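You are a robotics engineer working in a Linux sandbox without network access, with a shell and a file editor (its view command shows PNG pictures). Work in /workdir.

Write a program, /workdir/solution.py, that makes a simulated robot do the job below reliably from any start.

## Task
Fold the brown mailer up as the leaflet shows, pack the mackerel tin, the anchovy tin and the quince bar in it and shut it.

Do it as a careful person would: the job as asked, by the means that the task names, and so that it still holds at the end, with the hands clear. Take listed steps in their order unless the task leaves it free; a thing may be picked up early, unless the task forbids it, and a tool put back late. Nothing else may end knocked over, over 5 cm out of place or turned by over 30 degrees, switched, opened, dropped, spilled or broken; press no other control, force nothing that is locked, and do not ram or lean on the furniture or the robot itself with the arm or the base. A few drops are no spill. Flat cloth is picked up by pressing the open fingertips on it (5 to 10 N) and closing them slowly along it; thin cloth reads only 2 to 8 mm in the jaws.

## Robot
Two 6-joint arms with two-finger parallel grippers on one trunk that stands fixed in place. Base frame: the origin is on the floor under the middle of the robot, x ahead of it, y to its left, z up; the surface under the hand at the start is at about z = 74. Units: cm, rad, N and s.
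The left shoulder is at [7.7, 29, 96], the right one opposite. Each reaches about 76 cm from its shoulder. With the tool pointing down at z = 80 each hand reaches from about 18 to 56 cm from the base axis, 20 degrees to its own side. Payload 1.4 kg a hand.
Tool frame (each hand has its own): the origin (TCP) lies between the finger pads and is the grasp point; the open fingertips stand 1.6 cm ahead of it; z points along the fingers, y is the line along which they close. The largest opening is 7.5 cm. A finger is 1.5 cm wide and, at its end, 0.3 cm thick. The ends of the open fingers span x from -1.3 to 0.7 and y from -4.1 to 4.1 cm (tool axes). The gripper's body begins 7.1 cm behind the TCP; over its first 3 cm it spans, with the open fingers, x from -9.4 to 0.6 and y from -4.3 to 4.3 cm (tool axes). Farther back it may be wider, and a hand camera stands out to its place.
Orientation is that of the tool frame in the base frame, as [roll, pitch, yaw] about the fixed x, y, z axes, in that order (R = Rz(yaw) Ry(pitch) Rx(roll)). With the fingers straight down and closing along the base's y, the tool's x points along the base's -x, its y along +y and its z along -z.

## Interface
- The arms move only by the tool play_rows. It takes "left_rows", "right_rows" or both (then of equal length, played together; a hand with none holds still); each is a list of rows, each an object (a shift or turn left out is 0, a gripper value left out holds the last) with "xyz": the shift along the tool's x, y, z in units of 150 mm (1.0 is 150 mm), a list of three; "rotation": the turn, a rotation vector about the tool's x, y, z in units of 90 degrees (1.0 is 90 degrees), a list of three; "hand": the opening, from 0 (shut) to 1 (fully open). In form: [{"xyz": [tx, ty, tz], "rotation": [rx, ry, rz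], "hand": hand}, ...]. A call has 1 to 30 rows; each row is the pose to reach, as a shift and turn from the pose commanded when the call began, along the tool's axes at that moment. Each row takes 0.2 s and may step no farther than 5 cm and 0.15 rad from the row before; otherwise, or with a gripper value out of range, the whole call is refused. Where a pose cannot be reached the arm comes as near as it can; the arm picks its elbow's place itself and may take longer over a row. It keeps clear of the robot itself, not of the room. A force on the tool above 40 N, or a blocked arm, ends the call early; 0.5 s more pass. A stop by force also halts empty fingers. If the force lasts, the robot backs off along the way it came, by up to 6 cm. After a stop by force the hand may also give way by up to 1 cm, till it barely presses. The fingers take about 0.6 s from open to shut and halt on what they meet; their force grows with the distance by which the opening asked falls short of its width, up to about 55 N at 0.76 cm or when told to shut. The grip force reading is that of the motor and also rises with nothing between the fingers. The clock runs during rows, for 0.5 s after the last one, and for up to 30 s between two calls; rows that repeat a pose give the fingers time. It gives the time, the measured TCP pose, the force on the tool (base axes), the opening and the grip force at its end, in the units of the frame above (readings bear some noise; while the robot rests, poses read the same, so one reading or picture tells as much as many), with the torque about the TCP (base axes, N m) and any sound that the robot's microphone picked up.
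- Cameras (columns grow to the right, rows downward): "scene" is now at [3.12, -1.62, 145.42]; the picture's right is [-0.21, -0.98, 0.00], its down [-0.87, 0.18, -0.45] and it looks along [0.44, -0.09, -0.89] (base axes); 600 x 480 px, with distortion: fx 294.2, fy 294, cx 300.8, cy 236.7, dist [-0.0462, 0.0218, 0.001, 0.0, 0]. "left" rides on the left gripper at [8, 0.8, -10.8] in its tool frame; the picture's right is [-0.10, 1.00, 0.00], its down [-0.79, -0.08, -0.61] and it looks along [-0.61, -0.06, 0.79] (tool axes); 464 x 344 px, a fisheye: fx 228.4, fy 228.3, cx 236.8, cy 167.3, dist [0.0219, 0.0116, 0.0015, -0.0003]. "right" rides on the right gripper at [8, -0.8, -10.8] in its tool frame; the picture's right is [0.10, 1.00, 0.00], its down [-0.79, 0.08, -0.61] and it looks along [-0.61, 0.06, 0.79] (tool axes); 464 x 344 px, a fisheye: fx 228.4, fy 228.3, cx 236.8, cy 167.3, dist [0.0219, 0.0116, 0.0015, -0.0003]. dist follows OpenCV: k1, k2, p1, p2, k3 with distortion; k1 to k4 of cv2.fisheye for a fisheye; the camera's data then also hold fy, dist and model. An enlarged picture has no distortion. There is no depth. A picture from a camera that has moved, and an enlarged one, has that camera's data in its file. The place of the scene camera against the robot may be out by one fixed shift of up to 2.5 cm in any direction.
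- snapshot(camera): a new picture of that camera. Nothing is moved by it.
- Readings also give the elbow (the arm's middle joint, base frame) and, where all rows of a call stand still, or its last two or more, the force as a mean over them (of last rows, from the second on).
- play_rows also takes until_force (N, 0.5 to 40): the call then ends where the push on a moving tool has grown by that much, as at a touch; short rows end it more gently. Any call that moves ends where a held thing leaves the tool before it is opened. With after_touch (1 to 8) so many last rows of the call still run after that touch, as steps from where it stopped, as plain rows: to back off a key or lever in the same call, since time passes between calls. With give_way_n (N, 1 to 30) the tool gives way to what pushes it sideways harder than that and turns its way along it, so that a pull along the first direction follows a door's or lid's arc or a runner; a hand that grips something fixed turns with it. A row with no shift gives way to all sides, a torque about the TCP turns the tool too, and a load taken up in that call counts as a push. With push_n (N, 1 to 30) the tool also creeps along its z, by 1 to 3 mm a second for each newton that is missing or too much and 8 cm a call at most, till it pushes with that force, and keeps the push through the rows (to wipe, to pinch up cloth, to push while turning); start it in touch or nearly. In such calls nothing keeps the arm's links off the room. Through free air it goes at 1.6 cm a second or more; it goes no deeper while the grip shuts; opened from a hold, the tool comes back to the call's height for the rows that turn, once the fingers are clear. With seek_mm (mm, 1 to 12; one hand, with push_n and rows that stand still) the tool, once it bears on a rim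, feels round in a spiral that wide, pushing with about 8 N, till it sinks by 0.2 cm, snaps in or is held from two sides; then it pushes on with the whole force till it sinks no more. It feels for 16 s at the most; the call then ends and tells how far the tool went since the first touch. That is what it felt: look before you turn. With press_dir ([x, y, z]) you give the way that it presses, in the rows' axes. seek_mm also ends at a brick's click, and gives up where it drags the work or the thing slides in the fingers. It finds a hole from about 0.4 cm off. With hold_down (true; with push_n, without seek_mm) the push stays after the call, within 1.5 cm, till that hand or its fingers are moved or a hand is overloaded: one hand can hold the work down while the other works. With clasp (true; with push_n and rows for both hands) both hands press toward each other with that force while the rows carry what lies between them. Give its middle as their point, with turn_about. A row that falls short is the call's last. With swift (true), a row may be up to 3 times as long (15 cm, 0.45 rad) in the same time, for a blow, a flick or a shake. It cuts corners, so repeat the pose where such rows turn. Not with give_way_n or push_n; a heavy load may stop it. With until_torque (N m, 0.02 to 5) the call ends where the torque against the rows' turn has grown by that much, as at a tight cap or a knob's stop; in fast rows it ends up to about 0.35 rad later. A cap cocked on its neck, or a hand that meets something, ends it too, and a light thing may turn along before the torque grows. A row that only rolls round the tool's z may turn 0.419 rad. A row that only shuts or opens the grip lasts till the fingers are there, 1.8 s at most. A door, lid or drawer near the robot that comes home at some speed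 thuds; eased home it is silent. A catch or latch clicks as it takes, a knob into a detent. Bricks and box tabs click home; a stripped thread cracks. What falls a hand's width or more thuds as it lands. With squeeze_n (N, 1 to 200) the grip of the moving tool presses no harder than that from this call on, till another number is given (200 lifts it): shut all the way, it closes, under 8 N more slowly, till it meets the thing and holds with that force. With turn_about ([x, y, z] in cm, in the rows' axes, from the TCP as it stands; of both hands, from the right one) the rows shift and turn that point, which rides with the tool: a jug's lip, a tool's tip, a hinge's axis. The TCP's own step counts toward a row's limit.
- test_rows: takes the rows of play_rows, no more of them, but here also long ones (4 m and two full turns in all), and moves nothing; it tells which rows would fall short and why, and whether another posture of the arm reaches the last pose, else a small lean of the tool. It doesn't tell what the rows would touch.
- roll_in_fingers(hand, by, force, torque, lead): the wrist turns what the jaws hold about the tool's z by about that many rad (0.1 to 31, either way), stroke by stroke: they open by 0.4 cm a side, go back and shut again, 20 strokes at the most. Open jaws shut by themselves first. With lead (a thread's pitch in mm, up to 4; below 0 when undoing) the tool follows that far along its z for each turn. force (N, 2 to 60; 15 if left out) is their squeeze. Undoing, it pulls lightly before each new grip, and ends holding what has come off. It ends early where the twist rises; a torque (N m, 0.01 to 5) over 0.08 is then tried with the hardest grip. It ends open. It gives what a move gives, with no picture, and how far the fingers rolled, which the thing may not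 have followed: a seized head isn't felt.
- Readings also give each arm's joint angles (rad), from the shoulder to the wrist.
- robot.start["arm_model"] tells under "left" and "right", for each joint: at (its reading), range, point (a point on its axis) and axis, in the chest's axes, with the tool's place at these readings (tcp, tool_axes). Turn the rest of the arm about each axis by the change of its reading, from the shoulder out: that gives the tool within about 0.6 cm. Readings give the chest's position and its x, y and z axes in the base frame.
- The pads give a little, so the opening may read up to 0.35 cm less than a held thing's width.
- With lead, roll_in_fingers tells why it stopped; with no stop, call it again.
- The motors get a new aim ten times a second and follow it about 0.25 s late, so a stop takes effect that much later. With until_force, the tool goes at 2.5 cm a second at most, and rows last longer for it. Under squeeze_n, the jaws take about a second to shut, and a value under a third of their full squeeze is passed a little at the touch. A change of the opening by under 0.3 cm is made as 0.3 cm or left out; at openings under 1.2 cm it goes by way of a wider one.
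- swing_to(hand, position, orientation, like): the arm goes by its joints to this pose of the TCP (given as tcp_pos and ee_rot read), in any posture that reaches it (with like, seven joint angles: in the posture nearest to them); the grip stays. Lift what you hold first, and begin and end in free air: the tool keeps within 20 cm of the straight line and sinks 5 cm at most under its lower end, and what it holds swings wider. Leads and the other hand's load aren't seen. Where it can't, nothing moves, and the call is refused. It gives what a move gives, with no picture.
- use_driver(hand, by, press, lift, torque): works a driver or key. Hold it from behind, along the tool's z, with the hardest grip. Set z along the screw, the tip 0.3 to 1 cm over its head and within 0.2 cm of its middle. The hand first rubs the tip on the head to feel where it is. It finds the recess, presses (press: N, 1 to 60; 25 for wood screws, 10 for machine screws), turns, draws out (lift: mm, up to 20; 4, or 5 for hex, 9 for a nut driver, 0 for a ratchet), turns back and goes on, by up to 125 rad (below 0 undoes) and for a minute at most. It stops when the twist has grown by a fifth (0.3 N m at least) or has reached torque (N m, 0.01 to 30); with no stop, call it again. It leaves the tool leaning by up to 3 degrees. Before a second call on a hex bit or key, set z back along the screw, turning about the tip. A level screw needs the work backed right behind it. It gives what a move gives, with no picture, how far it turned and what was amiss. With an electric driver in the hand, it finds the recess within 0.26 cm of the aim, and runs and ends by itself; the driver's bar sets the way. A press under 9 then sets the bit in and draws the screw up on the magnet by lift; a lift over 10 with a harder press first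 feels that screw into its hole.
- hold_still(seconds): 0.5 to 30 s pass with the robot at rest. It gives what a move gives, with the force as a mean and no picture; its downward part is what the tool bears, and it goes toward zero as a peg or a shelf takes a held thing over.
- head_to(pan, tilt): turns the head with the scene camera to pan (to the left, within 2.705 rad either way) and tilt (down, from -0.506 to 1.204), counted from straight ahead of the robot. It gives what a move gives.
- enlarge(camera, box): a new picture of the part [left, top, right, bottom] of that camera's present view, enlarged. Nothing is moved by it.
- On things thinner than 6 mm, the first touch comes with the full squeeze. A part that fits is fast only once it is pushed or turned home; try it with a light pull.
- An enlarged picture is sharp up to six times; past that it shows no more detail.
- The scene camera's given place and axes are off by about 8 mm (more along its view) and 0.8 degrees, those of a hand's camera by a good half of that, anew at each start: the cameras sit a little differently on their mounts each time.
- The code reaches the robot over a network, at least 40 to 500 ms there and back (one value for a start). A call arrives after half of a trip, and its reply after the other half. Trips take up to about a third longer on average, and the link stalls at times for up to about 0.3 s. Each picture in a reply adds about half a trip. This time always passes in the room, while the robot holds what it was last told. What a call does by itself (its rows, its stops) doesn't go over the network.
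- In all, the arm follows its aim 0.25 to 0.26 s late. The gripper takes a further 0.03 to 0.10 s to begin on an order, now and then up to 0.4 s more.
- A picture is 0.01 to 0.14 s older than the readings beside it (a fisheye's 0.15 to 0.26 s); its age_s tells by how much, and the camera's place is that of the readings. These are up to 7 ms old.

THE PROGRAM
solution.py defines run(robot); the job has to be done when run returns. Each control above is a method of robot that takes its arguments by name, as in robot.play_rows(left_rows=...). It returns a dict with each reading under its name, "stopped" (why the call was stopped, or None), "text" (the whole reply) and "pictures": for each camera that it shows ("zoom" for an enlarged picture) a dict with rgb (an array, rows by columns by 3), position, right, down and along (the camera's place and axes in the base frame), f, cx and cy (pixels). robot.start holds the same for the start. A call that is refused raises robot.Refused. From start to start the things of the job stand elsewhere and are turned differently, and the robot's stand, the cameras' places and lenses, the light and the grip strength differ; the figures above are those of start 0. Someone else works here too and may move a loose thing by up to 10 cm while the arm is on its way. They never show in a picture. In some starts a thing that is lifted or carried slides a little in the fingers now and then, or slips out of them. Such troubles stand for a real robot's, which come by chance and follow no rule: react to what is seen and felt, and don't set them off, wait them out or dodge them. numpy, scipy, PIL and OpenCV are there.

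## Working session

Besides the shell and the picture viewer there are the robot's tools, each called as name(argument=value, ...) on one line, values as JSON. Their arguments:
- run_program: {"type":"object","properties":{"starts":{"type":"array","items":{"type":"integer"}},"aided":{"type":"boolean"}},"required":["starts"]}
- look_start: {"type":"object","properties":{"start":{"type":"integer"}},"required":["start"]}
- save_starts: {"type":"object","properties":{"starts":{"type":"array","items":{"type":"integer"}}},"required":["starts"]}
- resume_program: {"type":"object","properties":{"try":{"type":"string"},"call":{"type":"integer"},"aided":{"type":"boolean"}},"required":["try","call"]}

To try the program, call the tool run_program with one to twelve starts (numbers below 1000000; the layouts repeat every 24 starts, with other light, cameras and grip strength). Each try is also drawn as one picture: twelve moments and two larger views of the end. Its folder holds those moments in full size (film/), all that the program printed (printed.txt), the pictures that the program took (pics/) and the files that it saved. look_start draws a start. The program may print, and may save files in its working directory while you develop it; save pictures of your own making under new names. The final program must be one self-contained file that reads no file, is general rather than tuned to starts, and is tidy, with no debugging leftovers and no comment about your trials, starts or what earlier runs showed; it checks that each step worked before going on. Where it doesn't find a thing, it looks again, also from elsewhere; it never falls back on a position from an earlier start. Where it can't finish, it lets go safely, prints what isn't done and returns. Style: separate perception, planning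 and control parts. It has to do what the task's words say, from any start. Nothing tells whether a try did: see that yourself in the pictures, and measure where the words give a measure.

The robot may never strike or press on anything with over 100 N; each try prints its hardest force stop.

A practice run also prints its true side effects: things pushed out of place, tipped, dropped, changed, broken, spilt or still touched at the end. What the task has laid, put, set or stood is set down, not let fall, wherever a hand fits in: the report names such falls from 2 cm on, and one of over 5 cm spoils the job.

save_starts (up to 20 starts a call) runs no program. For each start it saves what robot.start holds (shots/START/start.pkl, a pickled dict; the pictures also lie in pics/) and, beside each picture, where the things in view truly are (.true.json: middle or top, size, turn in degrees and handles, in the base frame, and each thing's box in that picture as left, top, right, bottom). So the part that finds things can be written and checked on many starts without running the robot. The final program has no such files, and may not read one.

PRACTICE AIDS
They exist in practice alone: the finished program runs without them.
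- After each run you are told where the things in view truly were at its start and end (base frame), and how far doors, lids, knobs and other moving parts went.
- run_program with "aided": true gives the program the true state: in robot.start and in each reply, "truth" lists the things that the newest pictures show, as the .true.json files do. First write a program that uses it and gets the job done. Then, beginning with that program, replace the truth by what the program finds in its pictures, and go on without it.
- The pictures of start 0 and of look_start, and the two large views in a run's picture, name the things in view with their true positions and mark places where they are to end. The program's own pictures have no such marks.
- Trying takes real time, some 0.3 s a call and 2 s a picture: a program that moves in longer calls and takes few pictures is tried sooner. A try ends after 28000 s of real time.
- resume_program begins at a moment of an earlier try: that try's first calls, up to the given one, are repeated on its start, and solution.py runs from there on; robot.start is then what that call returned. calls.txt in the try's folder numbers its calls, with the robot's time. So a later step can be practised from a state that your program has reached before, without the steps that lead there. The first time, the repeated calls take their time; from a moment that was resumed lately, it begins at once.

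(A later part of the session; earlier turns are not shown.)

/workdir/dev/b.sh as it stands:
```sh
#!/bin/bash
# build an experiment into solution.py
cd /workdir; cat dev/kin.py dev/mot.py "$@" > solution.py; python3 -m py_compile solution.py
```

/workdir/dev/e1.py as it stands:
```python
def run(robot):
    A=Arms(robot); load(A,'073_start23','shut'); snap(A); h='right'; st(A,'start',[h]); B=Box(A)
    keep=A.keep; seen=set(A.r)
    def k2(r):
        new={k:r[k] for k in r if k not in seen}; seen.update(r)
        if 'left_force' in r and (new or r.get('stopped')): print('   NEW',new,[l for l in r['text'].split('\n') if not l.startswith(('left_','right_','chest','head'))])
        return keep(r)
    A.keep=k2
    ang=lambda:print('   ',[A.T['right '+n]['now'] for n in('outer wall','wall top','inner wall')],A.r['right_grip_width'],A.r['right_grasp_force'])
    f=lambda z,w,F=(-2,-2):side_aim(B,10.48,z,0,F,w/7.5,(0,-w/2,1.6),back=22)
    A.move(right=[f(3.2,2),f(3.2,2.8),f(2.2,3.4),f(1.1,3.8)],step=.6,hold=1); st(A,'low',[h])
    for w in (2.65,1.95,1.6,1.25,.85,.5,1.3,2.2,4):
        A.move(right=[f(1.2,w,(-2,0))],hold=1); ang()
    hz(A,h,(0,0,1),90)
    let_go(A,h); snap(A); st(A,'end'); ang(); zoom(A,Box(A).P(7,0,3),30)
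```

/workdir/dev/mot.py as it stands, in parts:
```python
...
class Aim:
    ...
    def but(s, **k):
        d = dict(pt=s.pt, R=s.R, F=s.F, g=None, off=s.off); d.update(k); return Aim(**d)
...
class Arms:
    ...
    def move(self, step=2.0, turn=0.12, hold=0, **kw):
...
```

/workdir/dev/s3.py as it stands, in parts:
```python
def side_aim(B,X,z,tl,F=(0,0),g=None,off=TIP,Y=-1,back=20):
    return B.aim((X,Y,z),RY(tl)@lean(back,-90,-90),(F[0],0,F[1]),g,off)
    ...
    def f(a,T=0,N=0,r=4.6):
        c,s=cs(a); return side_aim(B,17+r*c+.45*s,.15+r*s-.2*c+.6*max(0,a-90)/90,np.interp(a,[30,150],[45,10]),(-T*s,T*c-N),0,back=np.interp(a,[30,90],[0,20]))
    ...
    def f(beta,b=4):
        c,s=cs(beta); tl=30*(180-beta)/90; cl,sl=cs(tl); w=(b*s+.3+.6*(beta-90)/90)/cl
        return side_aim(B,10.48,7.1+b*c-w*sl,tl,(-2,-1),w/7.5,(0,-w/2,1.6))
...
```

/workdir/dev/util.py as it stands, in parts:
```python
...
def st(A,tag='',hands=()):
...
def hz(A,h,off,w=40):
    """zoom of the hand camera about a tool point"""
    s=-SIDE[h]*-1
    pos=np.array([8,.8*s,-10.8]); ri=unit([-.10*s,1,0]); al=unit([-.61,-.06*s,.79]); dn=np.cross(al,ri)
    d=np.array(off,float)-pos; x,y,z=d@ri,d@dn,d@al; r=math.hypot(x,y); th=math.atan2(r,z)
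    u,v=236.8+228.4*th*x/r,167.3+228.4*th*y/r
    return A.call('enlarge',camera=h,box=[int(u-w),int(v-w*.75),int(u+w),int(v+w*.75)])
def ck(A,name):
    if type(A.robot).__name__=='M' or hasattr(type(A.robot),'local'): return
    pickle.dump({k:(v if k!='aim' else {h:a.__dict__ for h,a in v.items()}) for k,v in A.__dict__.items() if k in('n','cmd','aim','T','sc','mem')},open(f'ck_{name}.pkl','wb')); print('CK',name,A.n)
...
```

resume_program(try="073_start23", call=126, aided=true)

```text
start 23: the program ran to its end; ended at 296 s after 16 calls; force stops 0; side effects: prize box front is still touched; picture: runs/076_start23/film.png
truly, at the start (base frame, cm): brown mailer middle [43.9, 2.1, 74.1], turned 170.0 degrees; mackerel tin middle [63.2, 33.2, 75.0], turned 96.0 degrees; brown mailer inside top [43.8, 1.7, 74.3], turned 170.0 degrees; anchovy tin middle [47.4, 36.6, 74.9], turned -20.0 degrees; quince bar middle [51.7, -30.6, 74.9], turned 93.0 degrees; brown mailer right back ear middle [29.5, -4.8, 74.1], turned to 0.0 degrees (shut 90.0, open 0.0); brown mailer right lid wing middle [29.1, -14.6, 74.1], turned to 0.0 degrees (shut 90.0, open 0.0); brown mailer right front ear middle [32.9, 13.7, 74.1], turned to -0.0 degrees (shut 90.0, open 0.0); brown mailer back wall middle [42.2, -7.3, 74.1], turned to -0.0 degrees (shut 90.0, open 0.0); brown mailer lid middle [40.5, -16.5, 74.1], turned to 0.0 degrees (shut 90.0, open 0.0); brown mailer right outer wall middle [30.6, 4.5, 74.1], turned to -0.0 degrees (shut 90.0, open 0.0); brown mailer right wall top middle [27.2, 5.2, 74.1], turned to 0.0 degrees (shut 90.0, open 0.0); brown mailer right inner wall middle [23.8, 5.8, 74.1], turned to 0.0 degrees (shut 90.0, open 0.0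); brown mailer front wall middle [45.6, 11.5, 74.1], turned to 0.0 degrees (shut 90.0, open 0.0); brown mailer tuck flap middle [38.8, -25.4, 74.1], turned to -0.0 degrees (shut 90.0, open 0.0); brown mailer left lid wing middle [51.8, -18.7, 74.1], turned to 0.0 degrees (shut 90.0, open 0.0)
truly, at the end (base frame, cm): brown mailer middle [39.3, 1.0, 74.2], turned -91.0 degrees; mackerel tin middle [63.2, 33.2, 75.0], turned 96.0 degrees; brown mailer inside top [39.7, 1.0, 74.3], turned -91.0 degrees; quince bar middle [51.7, -30.6, 74.9], turned 93.0 degrees; brown mailer front wall middle [32.7, 1.2, 77.3], turned to 86.5 degrees (shut 90.0, open 0.0); brown mailer right inner wall middle [39.0, -10.0, 80.6], turned to 60.8 degrees (shut 90.0, open 0.0); brown mailer right front ear middle [35.3, -9.0, 77.4], turned to 88.0 degrees (shut 90.0, open 0.0); brown mailer left front ear middle [35.8, 11.1, 77.3], turned to 89.9 degrees (shut 90.0, open 0.0); brown mailer right wall top middle [39.0, -13.1, 79.5], turned to 53.0 degrees (shut 90.0, open 0.0); brown mailer right outer wall middle [39.0, -11.3, 76.7], turned to 51.5 degrees (shut 90.0, open 0.0); brown mailer left back ear middle [43.4, 11.2, 77.5], turned to 85.3 degrees (shut 90.0, open 0.0); brown mailer left outer wall middle [39.6, 14.5, 74.2], turned to 0.5 degrees (shut 90.0, open 0.0); brown mailer right lid wing middle [46.8, -10.7, 86.8], turned to 0.4 degrees (shut 90.0, open 0.0); brown mailer back wall middle [46.0, 0.9, 77.3], turned to 83.7 degrees (shut 90.0, open 0.0); brown mailer lid middle [47.1, 0.9, 86.6], turned to -0.1 degrees (shut 90.0, open 0.0); brown mailer left wall top middle [39.6, 18.0, 74.2], turned to 0.1 degrees (shut 90.0, open 0.0)
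truly, parts that move: brown mailer right back ear turns from 90 (shut) to 0 (open) degrees: 0 at the start, 0 to 0 on the way, 0 at the end; brown mailer right lid wing turns from 90 (shut) to 0 (open) degrees: 0 at the start, 0 to 0.4 on the way, 0.4 at the end; brown mailer right front ear turns from 90 (shut) to 0 (open) degrees: -0 at the start, -0 to 89.6 on the way, 88 at the end; brown mailer back wall turns from 90 (shut) to 0 (open) degrees: -0 at the start, -0 to 86 on the way, 83.7 at the end; brown mailer lid turns from 90 (shut) to 0 (open) degrees: 0 at the start, -0.1 to 0 on the way, -0.1 at the end; brown mailer right outer wall turns from 90 (shut) to 0 (open) degrees: -0 at the start, -0 to 89.9 on the way, 51.5 at the end; brown mailer right wall top turns from 90 (shut) to 0 (open) degrees: 0 at the start, 0 to 97.8 on the way, 53 at the end; brown mailer right inner wall turns from 90 (shut) to 0 (open) degrees: 0 at the start, 0 to 109.6 on the way, 60.8 at the end
127 start box 39.2,0.7,74.1 -92 t0 F=86 B=86 lfe=90 lbe=85 rfe=90 rbe=90 ro=89 rt=97 ri=64  |r 9.3,-1.4,3.2 F 1.6,1.8,-3.4 w1.9
128 low ri=56  |r 10.3,-1.1,1.4 F -1.7,1.0,-4.1 w3.64
    [89.6, 97.8, 62.6] 2.76 5.7
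   NEW {'stopped in row 2 (right hand)': 'the held thing left the tool; the commanded pose is now the measured one'} ['clock: 282.8', "right joints allow a turn about the tool's z of: [1.396, -0.349]", 'stopped in row 2 (right hand): the held thing left the tool; the commanded pose is now the measured one']
  # left the tool 2
    [89.0, 79.7, 89.1] 1.98 3.2
    [89.4, 75.4, 95.5] 1.72 12.2
    [89.6, 70.1, 105.5] 1.27 8.6
    [89.9, 70.5, 109.6] 0.94 8.4
    [89.9, 70.6, 109.5] 0.88 31.6
    [89.9, 69.5, 109.2] 1.3 0.3
    [89.9, 69.5, 109.2] 2.21 0.0
    [89.9, 69.5, 109.2] 4.03 0.4
140 rel box 39.3,1.0,74.2 -91 t0 B=84 ro=52 rt=53 ri=61 
141 end 
    [51.5, 53.0, 60.8] 3.43 0.0
```

```bash
cd /workdir; python - <<'EOF'
s=open('dev/e1.py').read()
i=s.index("    for w in (2.65"); j=s.index("    hz(A")
s=s[:i]+'''    A.move(right=[f(1.5,w,(-2,0)) for w in (2.65,2.3,1.95,1.6,1.25,.85)],hold=2); ang()
    for N in (8,16,24):
        A.move(right=[f(1.3,.85,(-2,-N)).but()],step=.5,hold=1); st(A,N,[h]); ang()
    ck(A,'down')
    for w in (1.3,2.2,4):
        A.move(right=[f(1.2,w,(-2,0))],hold=1); ang()
'''+s[j:]
open('dev/e1.py','w').write(s)
EOF
dev/b.sh dev/util.py dev/s1.py dev/s2.py dev/s3.py dev/e1.py
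```

```text
(no output)
```

resume_program(try="073_start23", call=126, aided=true)

```text
start 23: the program ran to its end; ended at 299 s after 14 calls; force stops 0; side effects: prize box front is still touched; picture: runs/077_start23/film.png
truly, at the start (base frame, cm): brown mailer middle [43.9, 2.1, 74.1], turned 170.0 degrees; mackerel tin middle [63.2, 33.2, 75.0], turned 96.0 degrees; brown mailer inside top [43.8, 1.7, 74.3], turned 170.0 degrees; anchovy tin middle [47.4, 36.6, 74.9], turned -20.0 degrees; quince bar middle [51.7, -30.6, 74.9], turned 93.0 degrees; brown mailer right back ear middle [29.5, -4.8, 74.1], turned to 0.0 degrees (shut 90.0, open 0.0); brown mailer right lid wing middle [29.1, -14.6, 74.1], turned to 0.0 degrees (shut 90.0, open 0.0); brown mailer right front ear middle [32.9, 13.7, 74.1], turned to -0.0 degrees (shut 90.0, open 0.0); brown mailer back wall middle [42.2, -7.3, 74.1], turned to -0.0 degrees (shut 90.0, open 0.0); brown mailer lid middle [40.5, -16.5, 74.1], turned to 0.0 degrees (shut 90.0, open 0.0); brown mailer right outer wall middle [30.6, 4.5, 74.1], turned to -0.0 degrees (shut 90.0, open 0.0); brown mailer right wall top middle [27.2, 5.2, 74.1], turned to 0.0 degrees (shut 90.0, open 0.0); brown mailer right inner wall middle [23.8, 5.8, 74.1], turned to 0.0 degrees (shut 90.0, open 0.0); brown mailer front wall middle [45.6, 11.5, 74.1], turned to 0.0 degrees (shut 90.0, open 0.0); brown mailer tuck flap middle [38.8, -25.4, 74.1], turned to -0.0 degrees (shut 90.0, open 0.0); brown mailer left lid wing middle [51.8, -18.7, 74.1], turned to 0.0 degrees (shut 90.0, open 0.0)
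truly, at the end (base frame, cm): brown mailer middle [39.3, 1.0, 74.2], turned -91.0 degrees; mackerel tin middle [63.2, 33.2, 75.0], turned 96.0 degrees; brown mailer inside top [39.7, 1.0, 74.3], turned -91.0 degrees; quince bar middle [51.7, -30.6, 74.9], turned 93.0 degrees; brown mailer front wall middle [32.7, 1.2, 77.3], turned to 86.4 degrees (shut 90.0, open 0.0); brown mailer right inner wall middle [39.0, -10.1, 80.6], turned to 61.7 degrees (shut 90.0, open 0.0); brown mailer right front ear middle [35.3, -9.0, 77.4], turned to 88.0 degrees (shut 90.0, open 0.0); brown mailer left front ear middle [35.8, 11.1, 77.3], turned to 89.9 degrees (shut 90.0, open 0.0); brown mailer right wall top middle [38.9, -13.2, 79.5], turned to 52.4 degrees (shut 90.0, open 0.0); brown mailer right outer wall middle [39.0, -11.3, 76.7], turned to 51.5 degrees (shut 90.0, open 0.0); brown mailer left back ear middle [43.4, 11.1, 77.5], turned to 85.3 degrees (shut 90.0, open 0.0); brown mailer left outer wall middle [39.6, 14.5, 74.2], turned to 0.4 degrees (shut 90.0, open 0.0); brown mailer right lid wing middle [46.8, -10.7, 86.8], turned to 0.4 degrees (shut 90.0, open 0.0); brown mailer back wall middle [46.0, 0.8, 77.3], turned to 83.8 degrees (shut 90.0, open 0.0); brown mailer lid middle [47.1, 0.8, 86.6], turned to -0.1 degrees (shut 90.0, open 0.0); brown mailer left wall top middle [39.7, 18.0, 74.2], turned to 0.1 degrees (shut 90.0, open 0.0)
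truly, parts that move: brown mailer right back ear turns from 90 (shut) to 0 (open) degrees: 0 at the start, 0 to 0 on the way, 0 at the end; brown mailer right lid wing turns from 90 (shut) to 0 (open) degrees: 0 at the start, 0 to 0.4 on the way, 0.4 at the end; brown mailer right front ear turns from 90 (shut) to 0 (open) degrees: -0 at the start, -0 to 89.6 on the way, 88 at the end; brown mailer back wall turns from 90 (shut) to 0 (open) degrees: -0 at the start, -0 to 86 on the way, 83.8 at the end; brown mailer lid turns from 90 (shut) to 0 (open) degrees: 0 at the start, -0.1 to 0 on the way, -0.1 at the end; brown mailer right outer wall turns from 90 (shut) to 0 (open) degrees: -0 at the start, -0 to 90 on the way, 51.5 at the end; brown mailer right wall top turns from 90 (shut) to 0 (open) degrees: 0 at the start, 0 to 97.3 on the way, 52.4 at the end; brown mailer right inner wall turns from 90 (shut) to 0 (open) degrees: 0 at the start, 0 to 110.6 on the way, 61.7 at the end
127 start box 39.2,0.7,74.1 -92 t0 F=86 B=86 lfe=90 lbe=85 rfe=90 rbe=90 ro=89 rt=97 ri=64  |r 9.3,-1.4,3.2 F 1.6,1.8,-3.4 w1.9
128 low ri=56  |r 10.3,-1.1,1.4 F -1.7,1.0,-4.1 w3.64
    [90.0, 69.5, 110.6] 0.86 42.5
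   NEW {'stopped in row 3 (right hand)': 'the held thing left the tool; the commanded pose is now the measured one'} ['clock: 283.6', "right joints allow a turn about the tool's z of: [1.396, -0.349]", 'stopped in row 3 (right hand): the held thing left the tool; the commanded pose is now the measured one']
  # left the tool 3
131 8 rt=70 ri=110  |r 10.2,-1.1,1.5 F -1.8,0.5,-9.5 w0.86
    [90.0, 69.6, 110.5] 0.86 42.4
132 16  |r 10.2,-1.3,1.4 F -1.7,0.4,-17.1 w0.86
    [90.0, 69.6, 110.5] 0.86 43.1
133 24  |r 10.4,-1.4,1.2 F -1.6,0.1,-24.2 w0.86
    [90.0, 69.7, 110.4] 0.86 42.9
CK down 133
    [89.6, 70.0, 105.7] 1.38 5.6
    [89.6, 70.0, 105.6] 2.18 0.6
    [89.6, 70.0, 105.5] 3.98 0.7
138 rel box 39.3,1.0,74.2 -91 t0 B=84 ro=52 rt=52 ri=62 
139 end 
    [51.5, 52.4, 61.7] 3.38 0.1
```

```bash
cd /workdir; python - <<'EOF'
s=open('dev/e1.py').read()
i=s.index("    A.move(right=[f(1.5,w"); j=s.index("    ck(A,'down')")
s=s[:i]+'''    A.move(right=[f(1.5,w,(-2,0)) for w in (2.65,2.3,1.95,1.6,1.25)],hold=1); ang()
    g=lambda z,N:side_aim(B,10,z,0,(-1,-N),0,back=22)
    A.move(right=[g(1.5,0)]*12,squeeze_n=10); ang()
    for N in (8,16,24,30):
        A.move(right=[g(1.3,N)],step=.5,hold=1); st(A,N,[h]); ang()
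    for S in (6,3):
        A.move(right=[g(1.3,15)]*6,squeeze_n=S); st(A,S,[h]); ang()
'''+s[j:]
s=s.replace("if 'left_force' in r and (new or r.get('stopped'))","if 'left_force' in r and new and not r.get('stopped')")
open('dev/e1.py','w').write(s)
EOF
dev/b.sh dev/util.py dev/s1.py dev/s2.py dev/s3.py dev/e1.py
```

```text
(no output)
```

resume_program(try="073_start23", call=126, aided=true)

```text
start 23: the program ran to its end; ended at 308 s after 18 calls; force stops 0; side effects: prize box front is still touched; picture: runs/078_start23/film.png
truly, at the start (base frame, cm): brown mailer middle [43.9, 2.1, 74.1], turned 170.0 degrees; mackerel tin middle [63.2, 33.2, 75.0], turned 96.0 degrees; brown mailer inside top [43.8, 1.7, 74.3], turned 170.0 degrees; anchovy tin middle [47.4, 36.6, 74.9], turned -20.0 degrees; quince bar middle [51.7, -30.6, 74.9], turned 93.0 degrees; brown mailer right back ear middle [29.5, -4.8, 74.1], turned to 0.0 degrees (shut 90.0, open 0.0); brown mailer right lid wing middle [29.1, -14.6, 74.1], turned to 0.0 degrees (shut 90.0, open 0.0); brown mailer right front ear middle [32.9, 13.7, 74.1], turned to -0.0 degrees (shut 90.0, open 0.0); brown mailer back wall middle [42.2, -7.3, 74.1], turned to -0.0 degrees (shut 90.0, open 0.0); brown mailer lid middle [40.5, -16.5, 74.1], turned to 0.0 degrees (shut 90.0, open 0.0); brown mailer right outer wall middle [30.6, 4.5, 74.1], turned to -0.0 degrees (shut 90.0, open 0.0); brown mailer right wall top middle [27.2, 5.2, 74.1], turned to 0.0 degrees (shut 90.0, open 0.0); brown mailer right inner wall middle [23.8, 5.8, 74.1], turned to 0.0 degrees (shut 90.0, open 0.0); brown mailer front wall middle [45.6, 11.5, 74.1], turned to 0.0 degrees (shut 90.0, open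 0.0); brown mailer tuck flap middle [38.8, -25.4, 74.1], turned to -0.0 degrees (shut 90.0, open 0.0); brown mailer left lid wing middle [51.8, -18.7, 74.1], turned to 0.0 degrees (shut 90.0, open 0.0)
truly, at the end (base frame, cm): brown mailer middle [39.2, 1.0, 74.2], turned -91.0 degrees; mackerel tin middle [63.2, 33.2, 75.0], turned 96.0 degrees; brown mailer inside top [39.6, 1.0, 74.3], turned -91.0 degrees; quince bar middle [51.7, -30.6, 74.9], turned 93.0 degrees; brown mailer front wall middle [32.6, 1.1, 77.3], turned to 86.5 degrees (shut 90.0, open 0.0); brown mailer right wall top middle [39.0, -9.0, 80.6], turned to 78.4 degrees (shut 90.0, open 0.0); brown mailer right front ear middle [35.3, -8.9, 77.4], turned to 89.5 degrees (shut 90.0, open 0.0); brown mailer left front ear middle [35.8, 11.1, 77.3], turned to 89.9 degrees (shut 90.0, open 0.0); brown mailer right inner wall middle [39.0, -8.7, 77.5], turned to 100.8 degrees (shut 90.0, open 0.0); brown mailer right outer wall middle [39.0, -9.4, 77.4], turned to 89.6 degrees (shut 90.0, open 0.0); brown mailer left back ear middle [43.4, 11.1, 77.5], turned to 85.3 degrees (shut 90.0, open 0.0); brown mailer left outer wall middle [39.6, 14.5, 74.2], turned to 0.5 degrees (shut 90.0, open 0.0); brown mailer right lid wing middle [46.7, -10.8, 86.8], turned to 0.4 degrees (shut 90.0, open 0.0); brown mailer back wall middle [46.0, 0.8, 77.3], turned to 83.9 degrees (shut 90.0, open 0.0); brown mailer lid middle [47.0, 0.8, 86.6], turned to -0.1 degrees (shut 90.0, open 0.0); brown mailer left wall top middle [39.7, 17.9, 74.2], turned to 0.1 degrees (shut 90.0, open 0.0)
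truly, parts that move: brown mailer right back ear turns from 90 (shut) to 0 (open) degrees: 0 at the start, 0 to 0 on the way, 0 at the end; brown mailer right lid wing turns from 90 (shut) to 0 (open) degrees: 0 at the start, 0 to 0.4 on the way, 0.4 at the end; brown mailer right front ear turns from 90 (shut) to 0 (open) degrees: -0 at the start, -0 to 89.6 on the way, 89.5 at the end; brown mailer back wall turns from 90 (shut) to 0 (open) degrees: -0 at the start, -0 to 86 on the way, 83.9 at the end; brown mailer lid turns from 90 (shut) to 0 (open) degrees: 0 at the start, -0.1 to 0 on the way, -0.1 at the end; brown mailer right outer wall turns from 90 (shut) to 0 (open) degrees: -0 at the start, -0 to 89.9 on the way, 89.6 at the end; brown mailer right wall top turns from 90 (shut) to 0 (open) degrees: 0 at the start, 0 to 97.3 on the way, 78.4 at the end; brown mailer right inner wall turns from 90 (shut) to 0 (open) degrees: 0 at the start, 0 to 109.7 on the way, 100.8 at the end
127 start box 39.2,0.7,74.1 -92 t0 F=86 B=86 lfe=90 lbe=85 rfe=90 rbe=90 ro=89 rt=97 ri=64  |r 9.3,-1.4,3.2 F 1.6,1.8,-3.4 w1.9
128 low ri=56  |r 10.3,-1.1,1.4 F -1.7,1.0,-4.1 w3.64
  # left the tool 6
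    [89.8, 69.6, 108.4] 1.25 0.4
    [89.9, 69.4, 109.2] 1.04 7.7
132 8 rt=69 ri=109  |r 9.8,-1.3,1.3 F -0.6,0.2,-8.0 w1.01
    [89.9, 69.4, 109.3] 1.01 6.7
133 16  |r 9.8,-1.5,0.7 F 0.1,-1.1,-11.8 w1.04
    [89.9, 69.4, 109.4] 1.04 7.4
134 24  |r 9.9,-1.7,0.3 F 0.5,-1.8,-17.2 w1.04
    [89.9, 69.3, 109.5] 1.04 8.0
135 30  |r 10.1,-2.0,0.1 F 0.6,-2.0,-22.6 w1.04
    [89.9, 69.3, 109.6] 1.04 7.9
136 6  |r 9.8,-1.6,0.4 F 0.6,-1.7,-8.4 w1.04
    [89.9, 69.2, 109.7] 1.04 8.1
137 3 rt=71  |r 9.8,-1.6,0.4 F 0.5,-1.6,-8.6 w0.94
    [89.9, 71.1, 109.0] 0.94 4.9
CK down 137
    [89.7, 75.2, 104.0] 1.35 0.4
    [89.7, 75.7, 103.4] 2.16 0.1
    [89.7, 76.1, 103.1] 3.98 0.6
142 rel box 39.2,1.0,74.2 -91 t0 B=84 rt=78 ri=101 
143 end 
    [89.6, 78.4, 100.8] 3.38 0.1
```

```bash
cd /workdir
python - <<'EOF'
s=open('dev/e1.py').read()
i=s.index("    A.move(right=[f(1.5,w"); j=s.index("    hz(A")
s=s[:i]+'''    A.move(right=[f(1.5,w,(-2,0)) for w in (2.65,2.3,1.95,1.6,1.25)],hold=1); ang()
    g=lambda z,N,w=0:side_aim(B,10,z,0,(-1,-N),w/7.5,back=22)
    for k in range(2):
        A.move(right=[g(2+k,0)]*7,squeeze_n=16); ang()
        for N in (16,28):
            A.move(right=[g(1.3,N)],step=.5,hold=1); st(A,N,[h]); ang()
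        A.move(right=[g(1.3,0),f(1.3,1.6),f(1.3,1.6),f(3,1.6,(-2,0))],hold=1); ang()
    ck(A,'lock')
'''+s[j:]
open('dev/e1.py','w').write(s)
EOF
dev/b.sh dev/util.py dev/s1.py dev/s2.py dev/s3.py dev/e1.py
```

```text
(no output)
```

resume_program(try="073_start23", call=126, aided=true)

```text
start 23: the program ran to its end; ended at 309 s after 15 calls; force stops 0; side effects: prize box front is still touched; picture: runs/079_start23/film.png
truly, at the start (base frame, cm): brown mailer middle [43.9, 2.1, 74.1], turned 170.0 degrees; mackerel tin middle [63.2, 33.2, 75.0], turned 96.0 degrees; brown mailer inside top [43.8, 1.7, 74.3], turned 170.0 degrees; anchovy tin middle [47.4, 36.6, 74.9], turned -20.0 degrees; quince bar middle [51.7, -30.6, 74.9], turned 93.0 degrees; brown mailer right back ear middle [29.5, -4.8, 74.1], turned to 0.0 degrees (shut 90.0, open 0.0); brown mailer right lid wing middle [29.1, -14.6, 74.1], turned to 0.0 degrees (shut 90.0, open 0.0); brown mailer right front ear middle [32.9, 13.7, 74.1], turned to -0.0 degrees (shut 90.0, open 0.0); brown mailer back wall middle [42.2, -7.3, 74.1], turned to -0.0 degrees (shut 90.0, open 0.0); brown mailer lid middle [40.5, -16.5, 74.1], turned to 0.0 degrees (shut 90.0, open 0.0); brown mailer right outer wall middle [30.6, 4.5, 74.1], turned to -0.0 degrees (shut 90.0, open 0.0); brown mailer right wall top middle [27.2, 5.2, 74.1], turned to 0.0 degrees (shut 90.0, open 0.0); brown mailer right inner wall middle [23.8, 5.8, 74.1], turned to 0.0 degrees (shut 90.0, open 0.0); brown mailer front wall middle [45.6, 11.5, 74.1], turned to 0.0 degrees (shut 90.0, open 0.0); brown mailer tuck flap middle [38.8, -25.4, 74.1], turned to -0.0 degrees (shut 90.0, open 0.0); brown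 mailer left lid wing middle [51.8, -18.7, 74.1], turned to 0.0 degrees (shut 90.0, open 0.0)
truly, at the end (base frame, cm): brown mailer middle [39.2, 0.9, 74.3], turned -92.0 degrees; mackerel tin middle [63.2, 33.2, 75.0], turned 96.0 degrees; brown mailer inside top [39.6, 0.9, 74.5], turned -92.0 degrees; quince bar middle [51.7, -30.6, 74.9], turned 93.0 degrees; brown mailer front wall middle [32.6, 1.1, 77.3], turned to 88.1 degrees (shut 90.0, open 0.0); brown mailer right wall top middle [38.8, -9.1, 80.6], turned to 81.4 degrees (shut 90.0, open 0.0); brown mailer left front ear middle [35.8, 11.0, 77.3], turned to 89.9 degrees (shut 90.0, open 0.0); brown mailer right front ear middle [35.2, -9.0, 77.3], turned to 89.6 degrees (shut 90.0, open 0.0); brown mailer right inner wall middle [38.8, -8.7, 77.6], turned to 97.8 degrees (shut 90.0, open 0.0); brown mailer right outer wall middle [38.8, -9.4, 77.5], turned to 89.6 degrees (shut 90.0, open 0.0); brown mailer right lid wing middle [45.4, -10.8, 87.1], turned to 0.4 degrees (shut 90.0, open 0.0); brown mailer left back ear middle [43.1, 11.0, 77.5], turned to 85.3 degrees (shut 90.0, open 0.0); brown mailer left outer wall middle [39.6, 14.4, 74.3], turned to 0.6 degrees (shut 90.0, open 0.0); brown mailer back wall middle [45.6, 0.7, 77.6], turned to 88.0 degrees (shut 90.0, open 0.0); brown mailer lid middle [45.8, 0.7, 87.0], turned to -0.1 degrees (shut 90.0, open 0.0); brown mailer left wall top middle [39.7, 17.9, 74.4], turned to 0.1 degrees (shut 90.0, open 0.0)
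truly, parts that move: brown mailer right back ear turns from 90 (shut) to 0 (open) degrees: 0 at the start, 0 to 0 on the way, 0 at the end; brown mailer right lid wing turns from 90 (shut) to 0 (open) degrees: 0 at the start, 0 to 0.4 on the way, 0.4 at the end; brown mailer right front ear turns from 90 (shut) to 0 (open) degrees: -0 at the start, -0 to 89.6 on the way, 89.6 at the end; brown mailer back wall turns from 90 (shut) to 0 (open) degrees: -0 at the start, -0 to 88 on the way, 88 at the end; brown mailer lid turns from 90 (shut) to 0 (open) degrees: 0 at the start, -0.1 to 0 on the way, -0.1 at the end; brown mailer right outer wall turns from 90 (shut) to 0 (open) degrees: -0 at the start, -0 to 89.9 on the way, 89.6 at the end; brown mailer right wall top turns from 90 (shut) to 0 (open) degrees: 0 at the start, 0 to 97.3 on the way, 81.4 at the end; brown mailer right inner wall turns from 90 (shut) to 0 (open) degrees: 0 at the start, 0 to 109.8 on the way, 97.8 at the end
127 start box 39.2,0.7,74.1 -92 t0 F=86 B=86 lfe=90 lbe=85 rfe=90 rbe=90 ro=89 rt=97 ri=64  |r 9.3,-1.4,3.2 F 1.6,1.8,-3.4 w1.9
128 low ri=54  |r 10.2,-1.1,1.5 F -1.4,0.8,-3.8 w3.82
    [89.5, 71.2, 103.0] 1.38 10.6
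    [89.9, 70.3, 109.8] 0.88 22.9
131 16 rt=71 ri=109  |r 9.9,-1.1,1.4 F -0.8,0.4,-16.9 w0.88
    [89.9, 71.2, 108.9] 0.88 22.9
   NEW {'heard': 'click, click'} ['clock: 289.7', "right joints allow a turn about the tool's z of: [1.396, -0.524]", 'heard: click, click']
  # 132 heard: click, click
132 28 rt=81 ri=100  |r 10.3,-1.7,0.9 F -0.6,-0.1,-26.8 w0.88
    [89.7, 80.6, 99.7] 0.88 22.4
    [89.6, 80.8, 98.5] 1.61 0.2
    [89.7, 81.4, 99.0] 0.91 22.5
135 16 B=88  |r 9.9,-1.3,2.0 F -1.6,2.3,-21.8 w0.91
    [89.7, 81.4, 99.0] 0.91 22.5
136 28  |r 10.3,-1.9,0.9 F -0.6,0.1,-27.5 w0.91
    [89.7, 81.5, 98.9] 0.91 23.6
    [89.6, 81.4, 97.9] 1.61 0.2
CK lock 137
139 rel F=88 ri=98 
140 end 
    [89.6, 81.4, 97.8] 3.41 0.0
```

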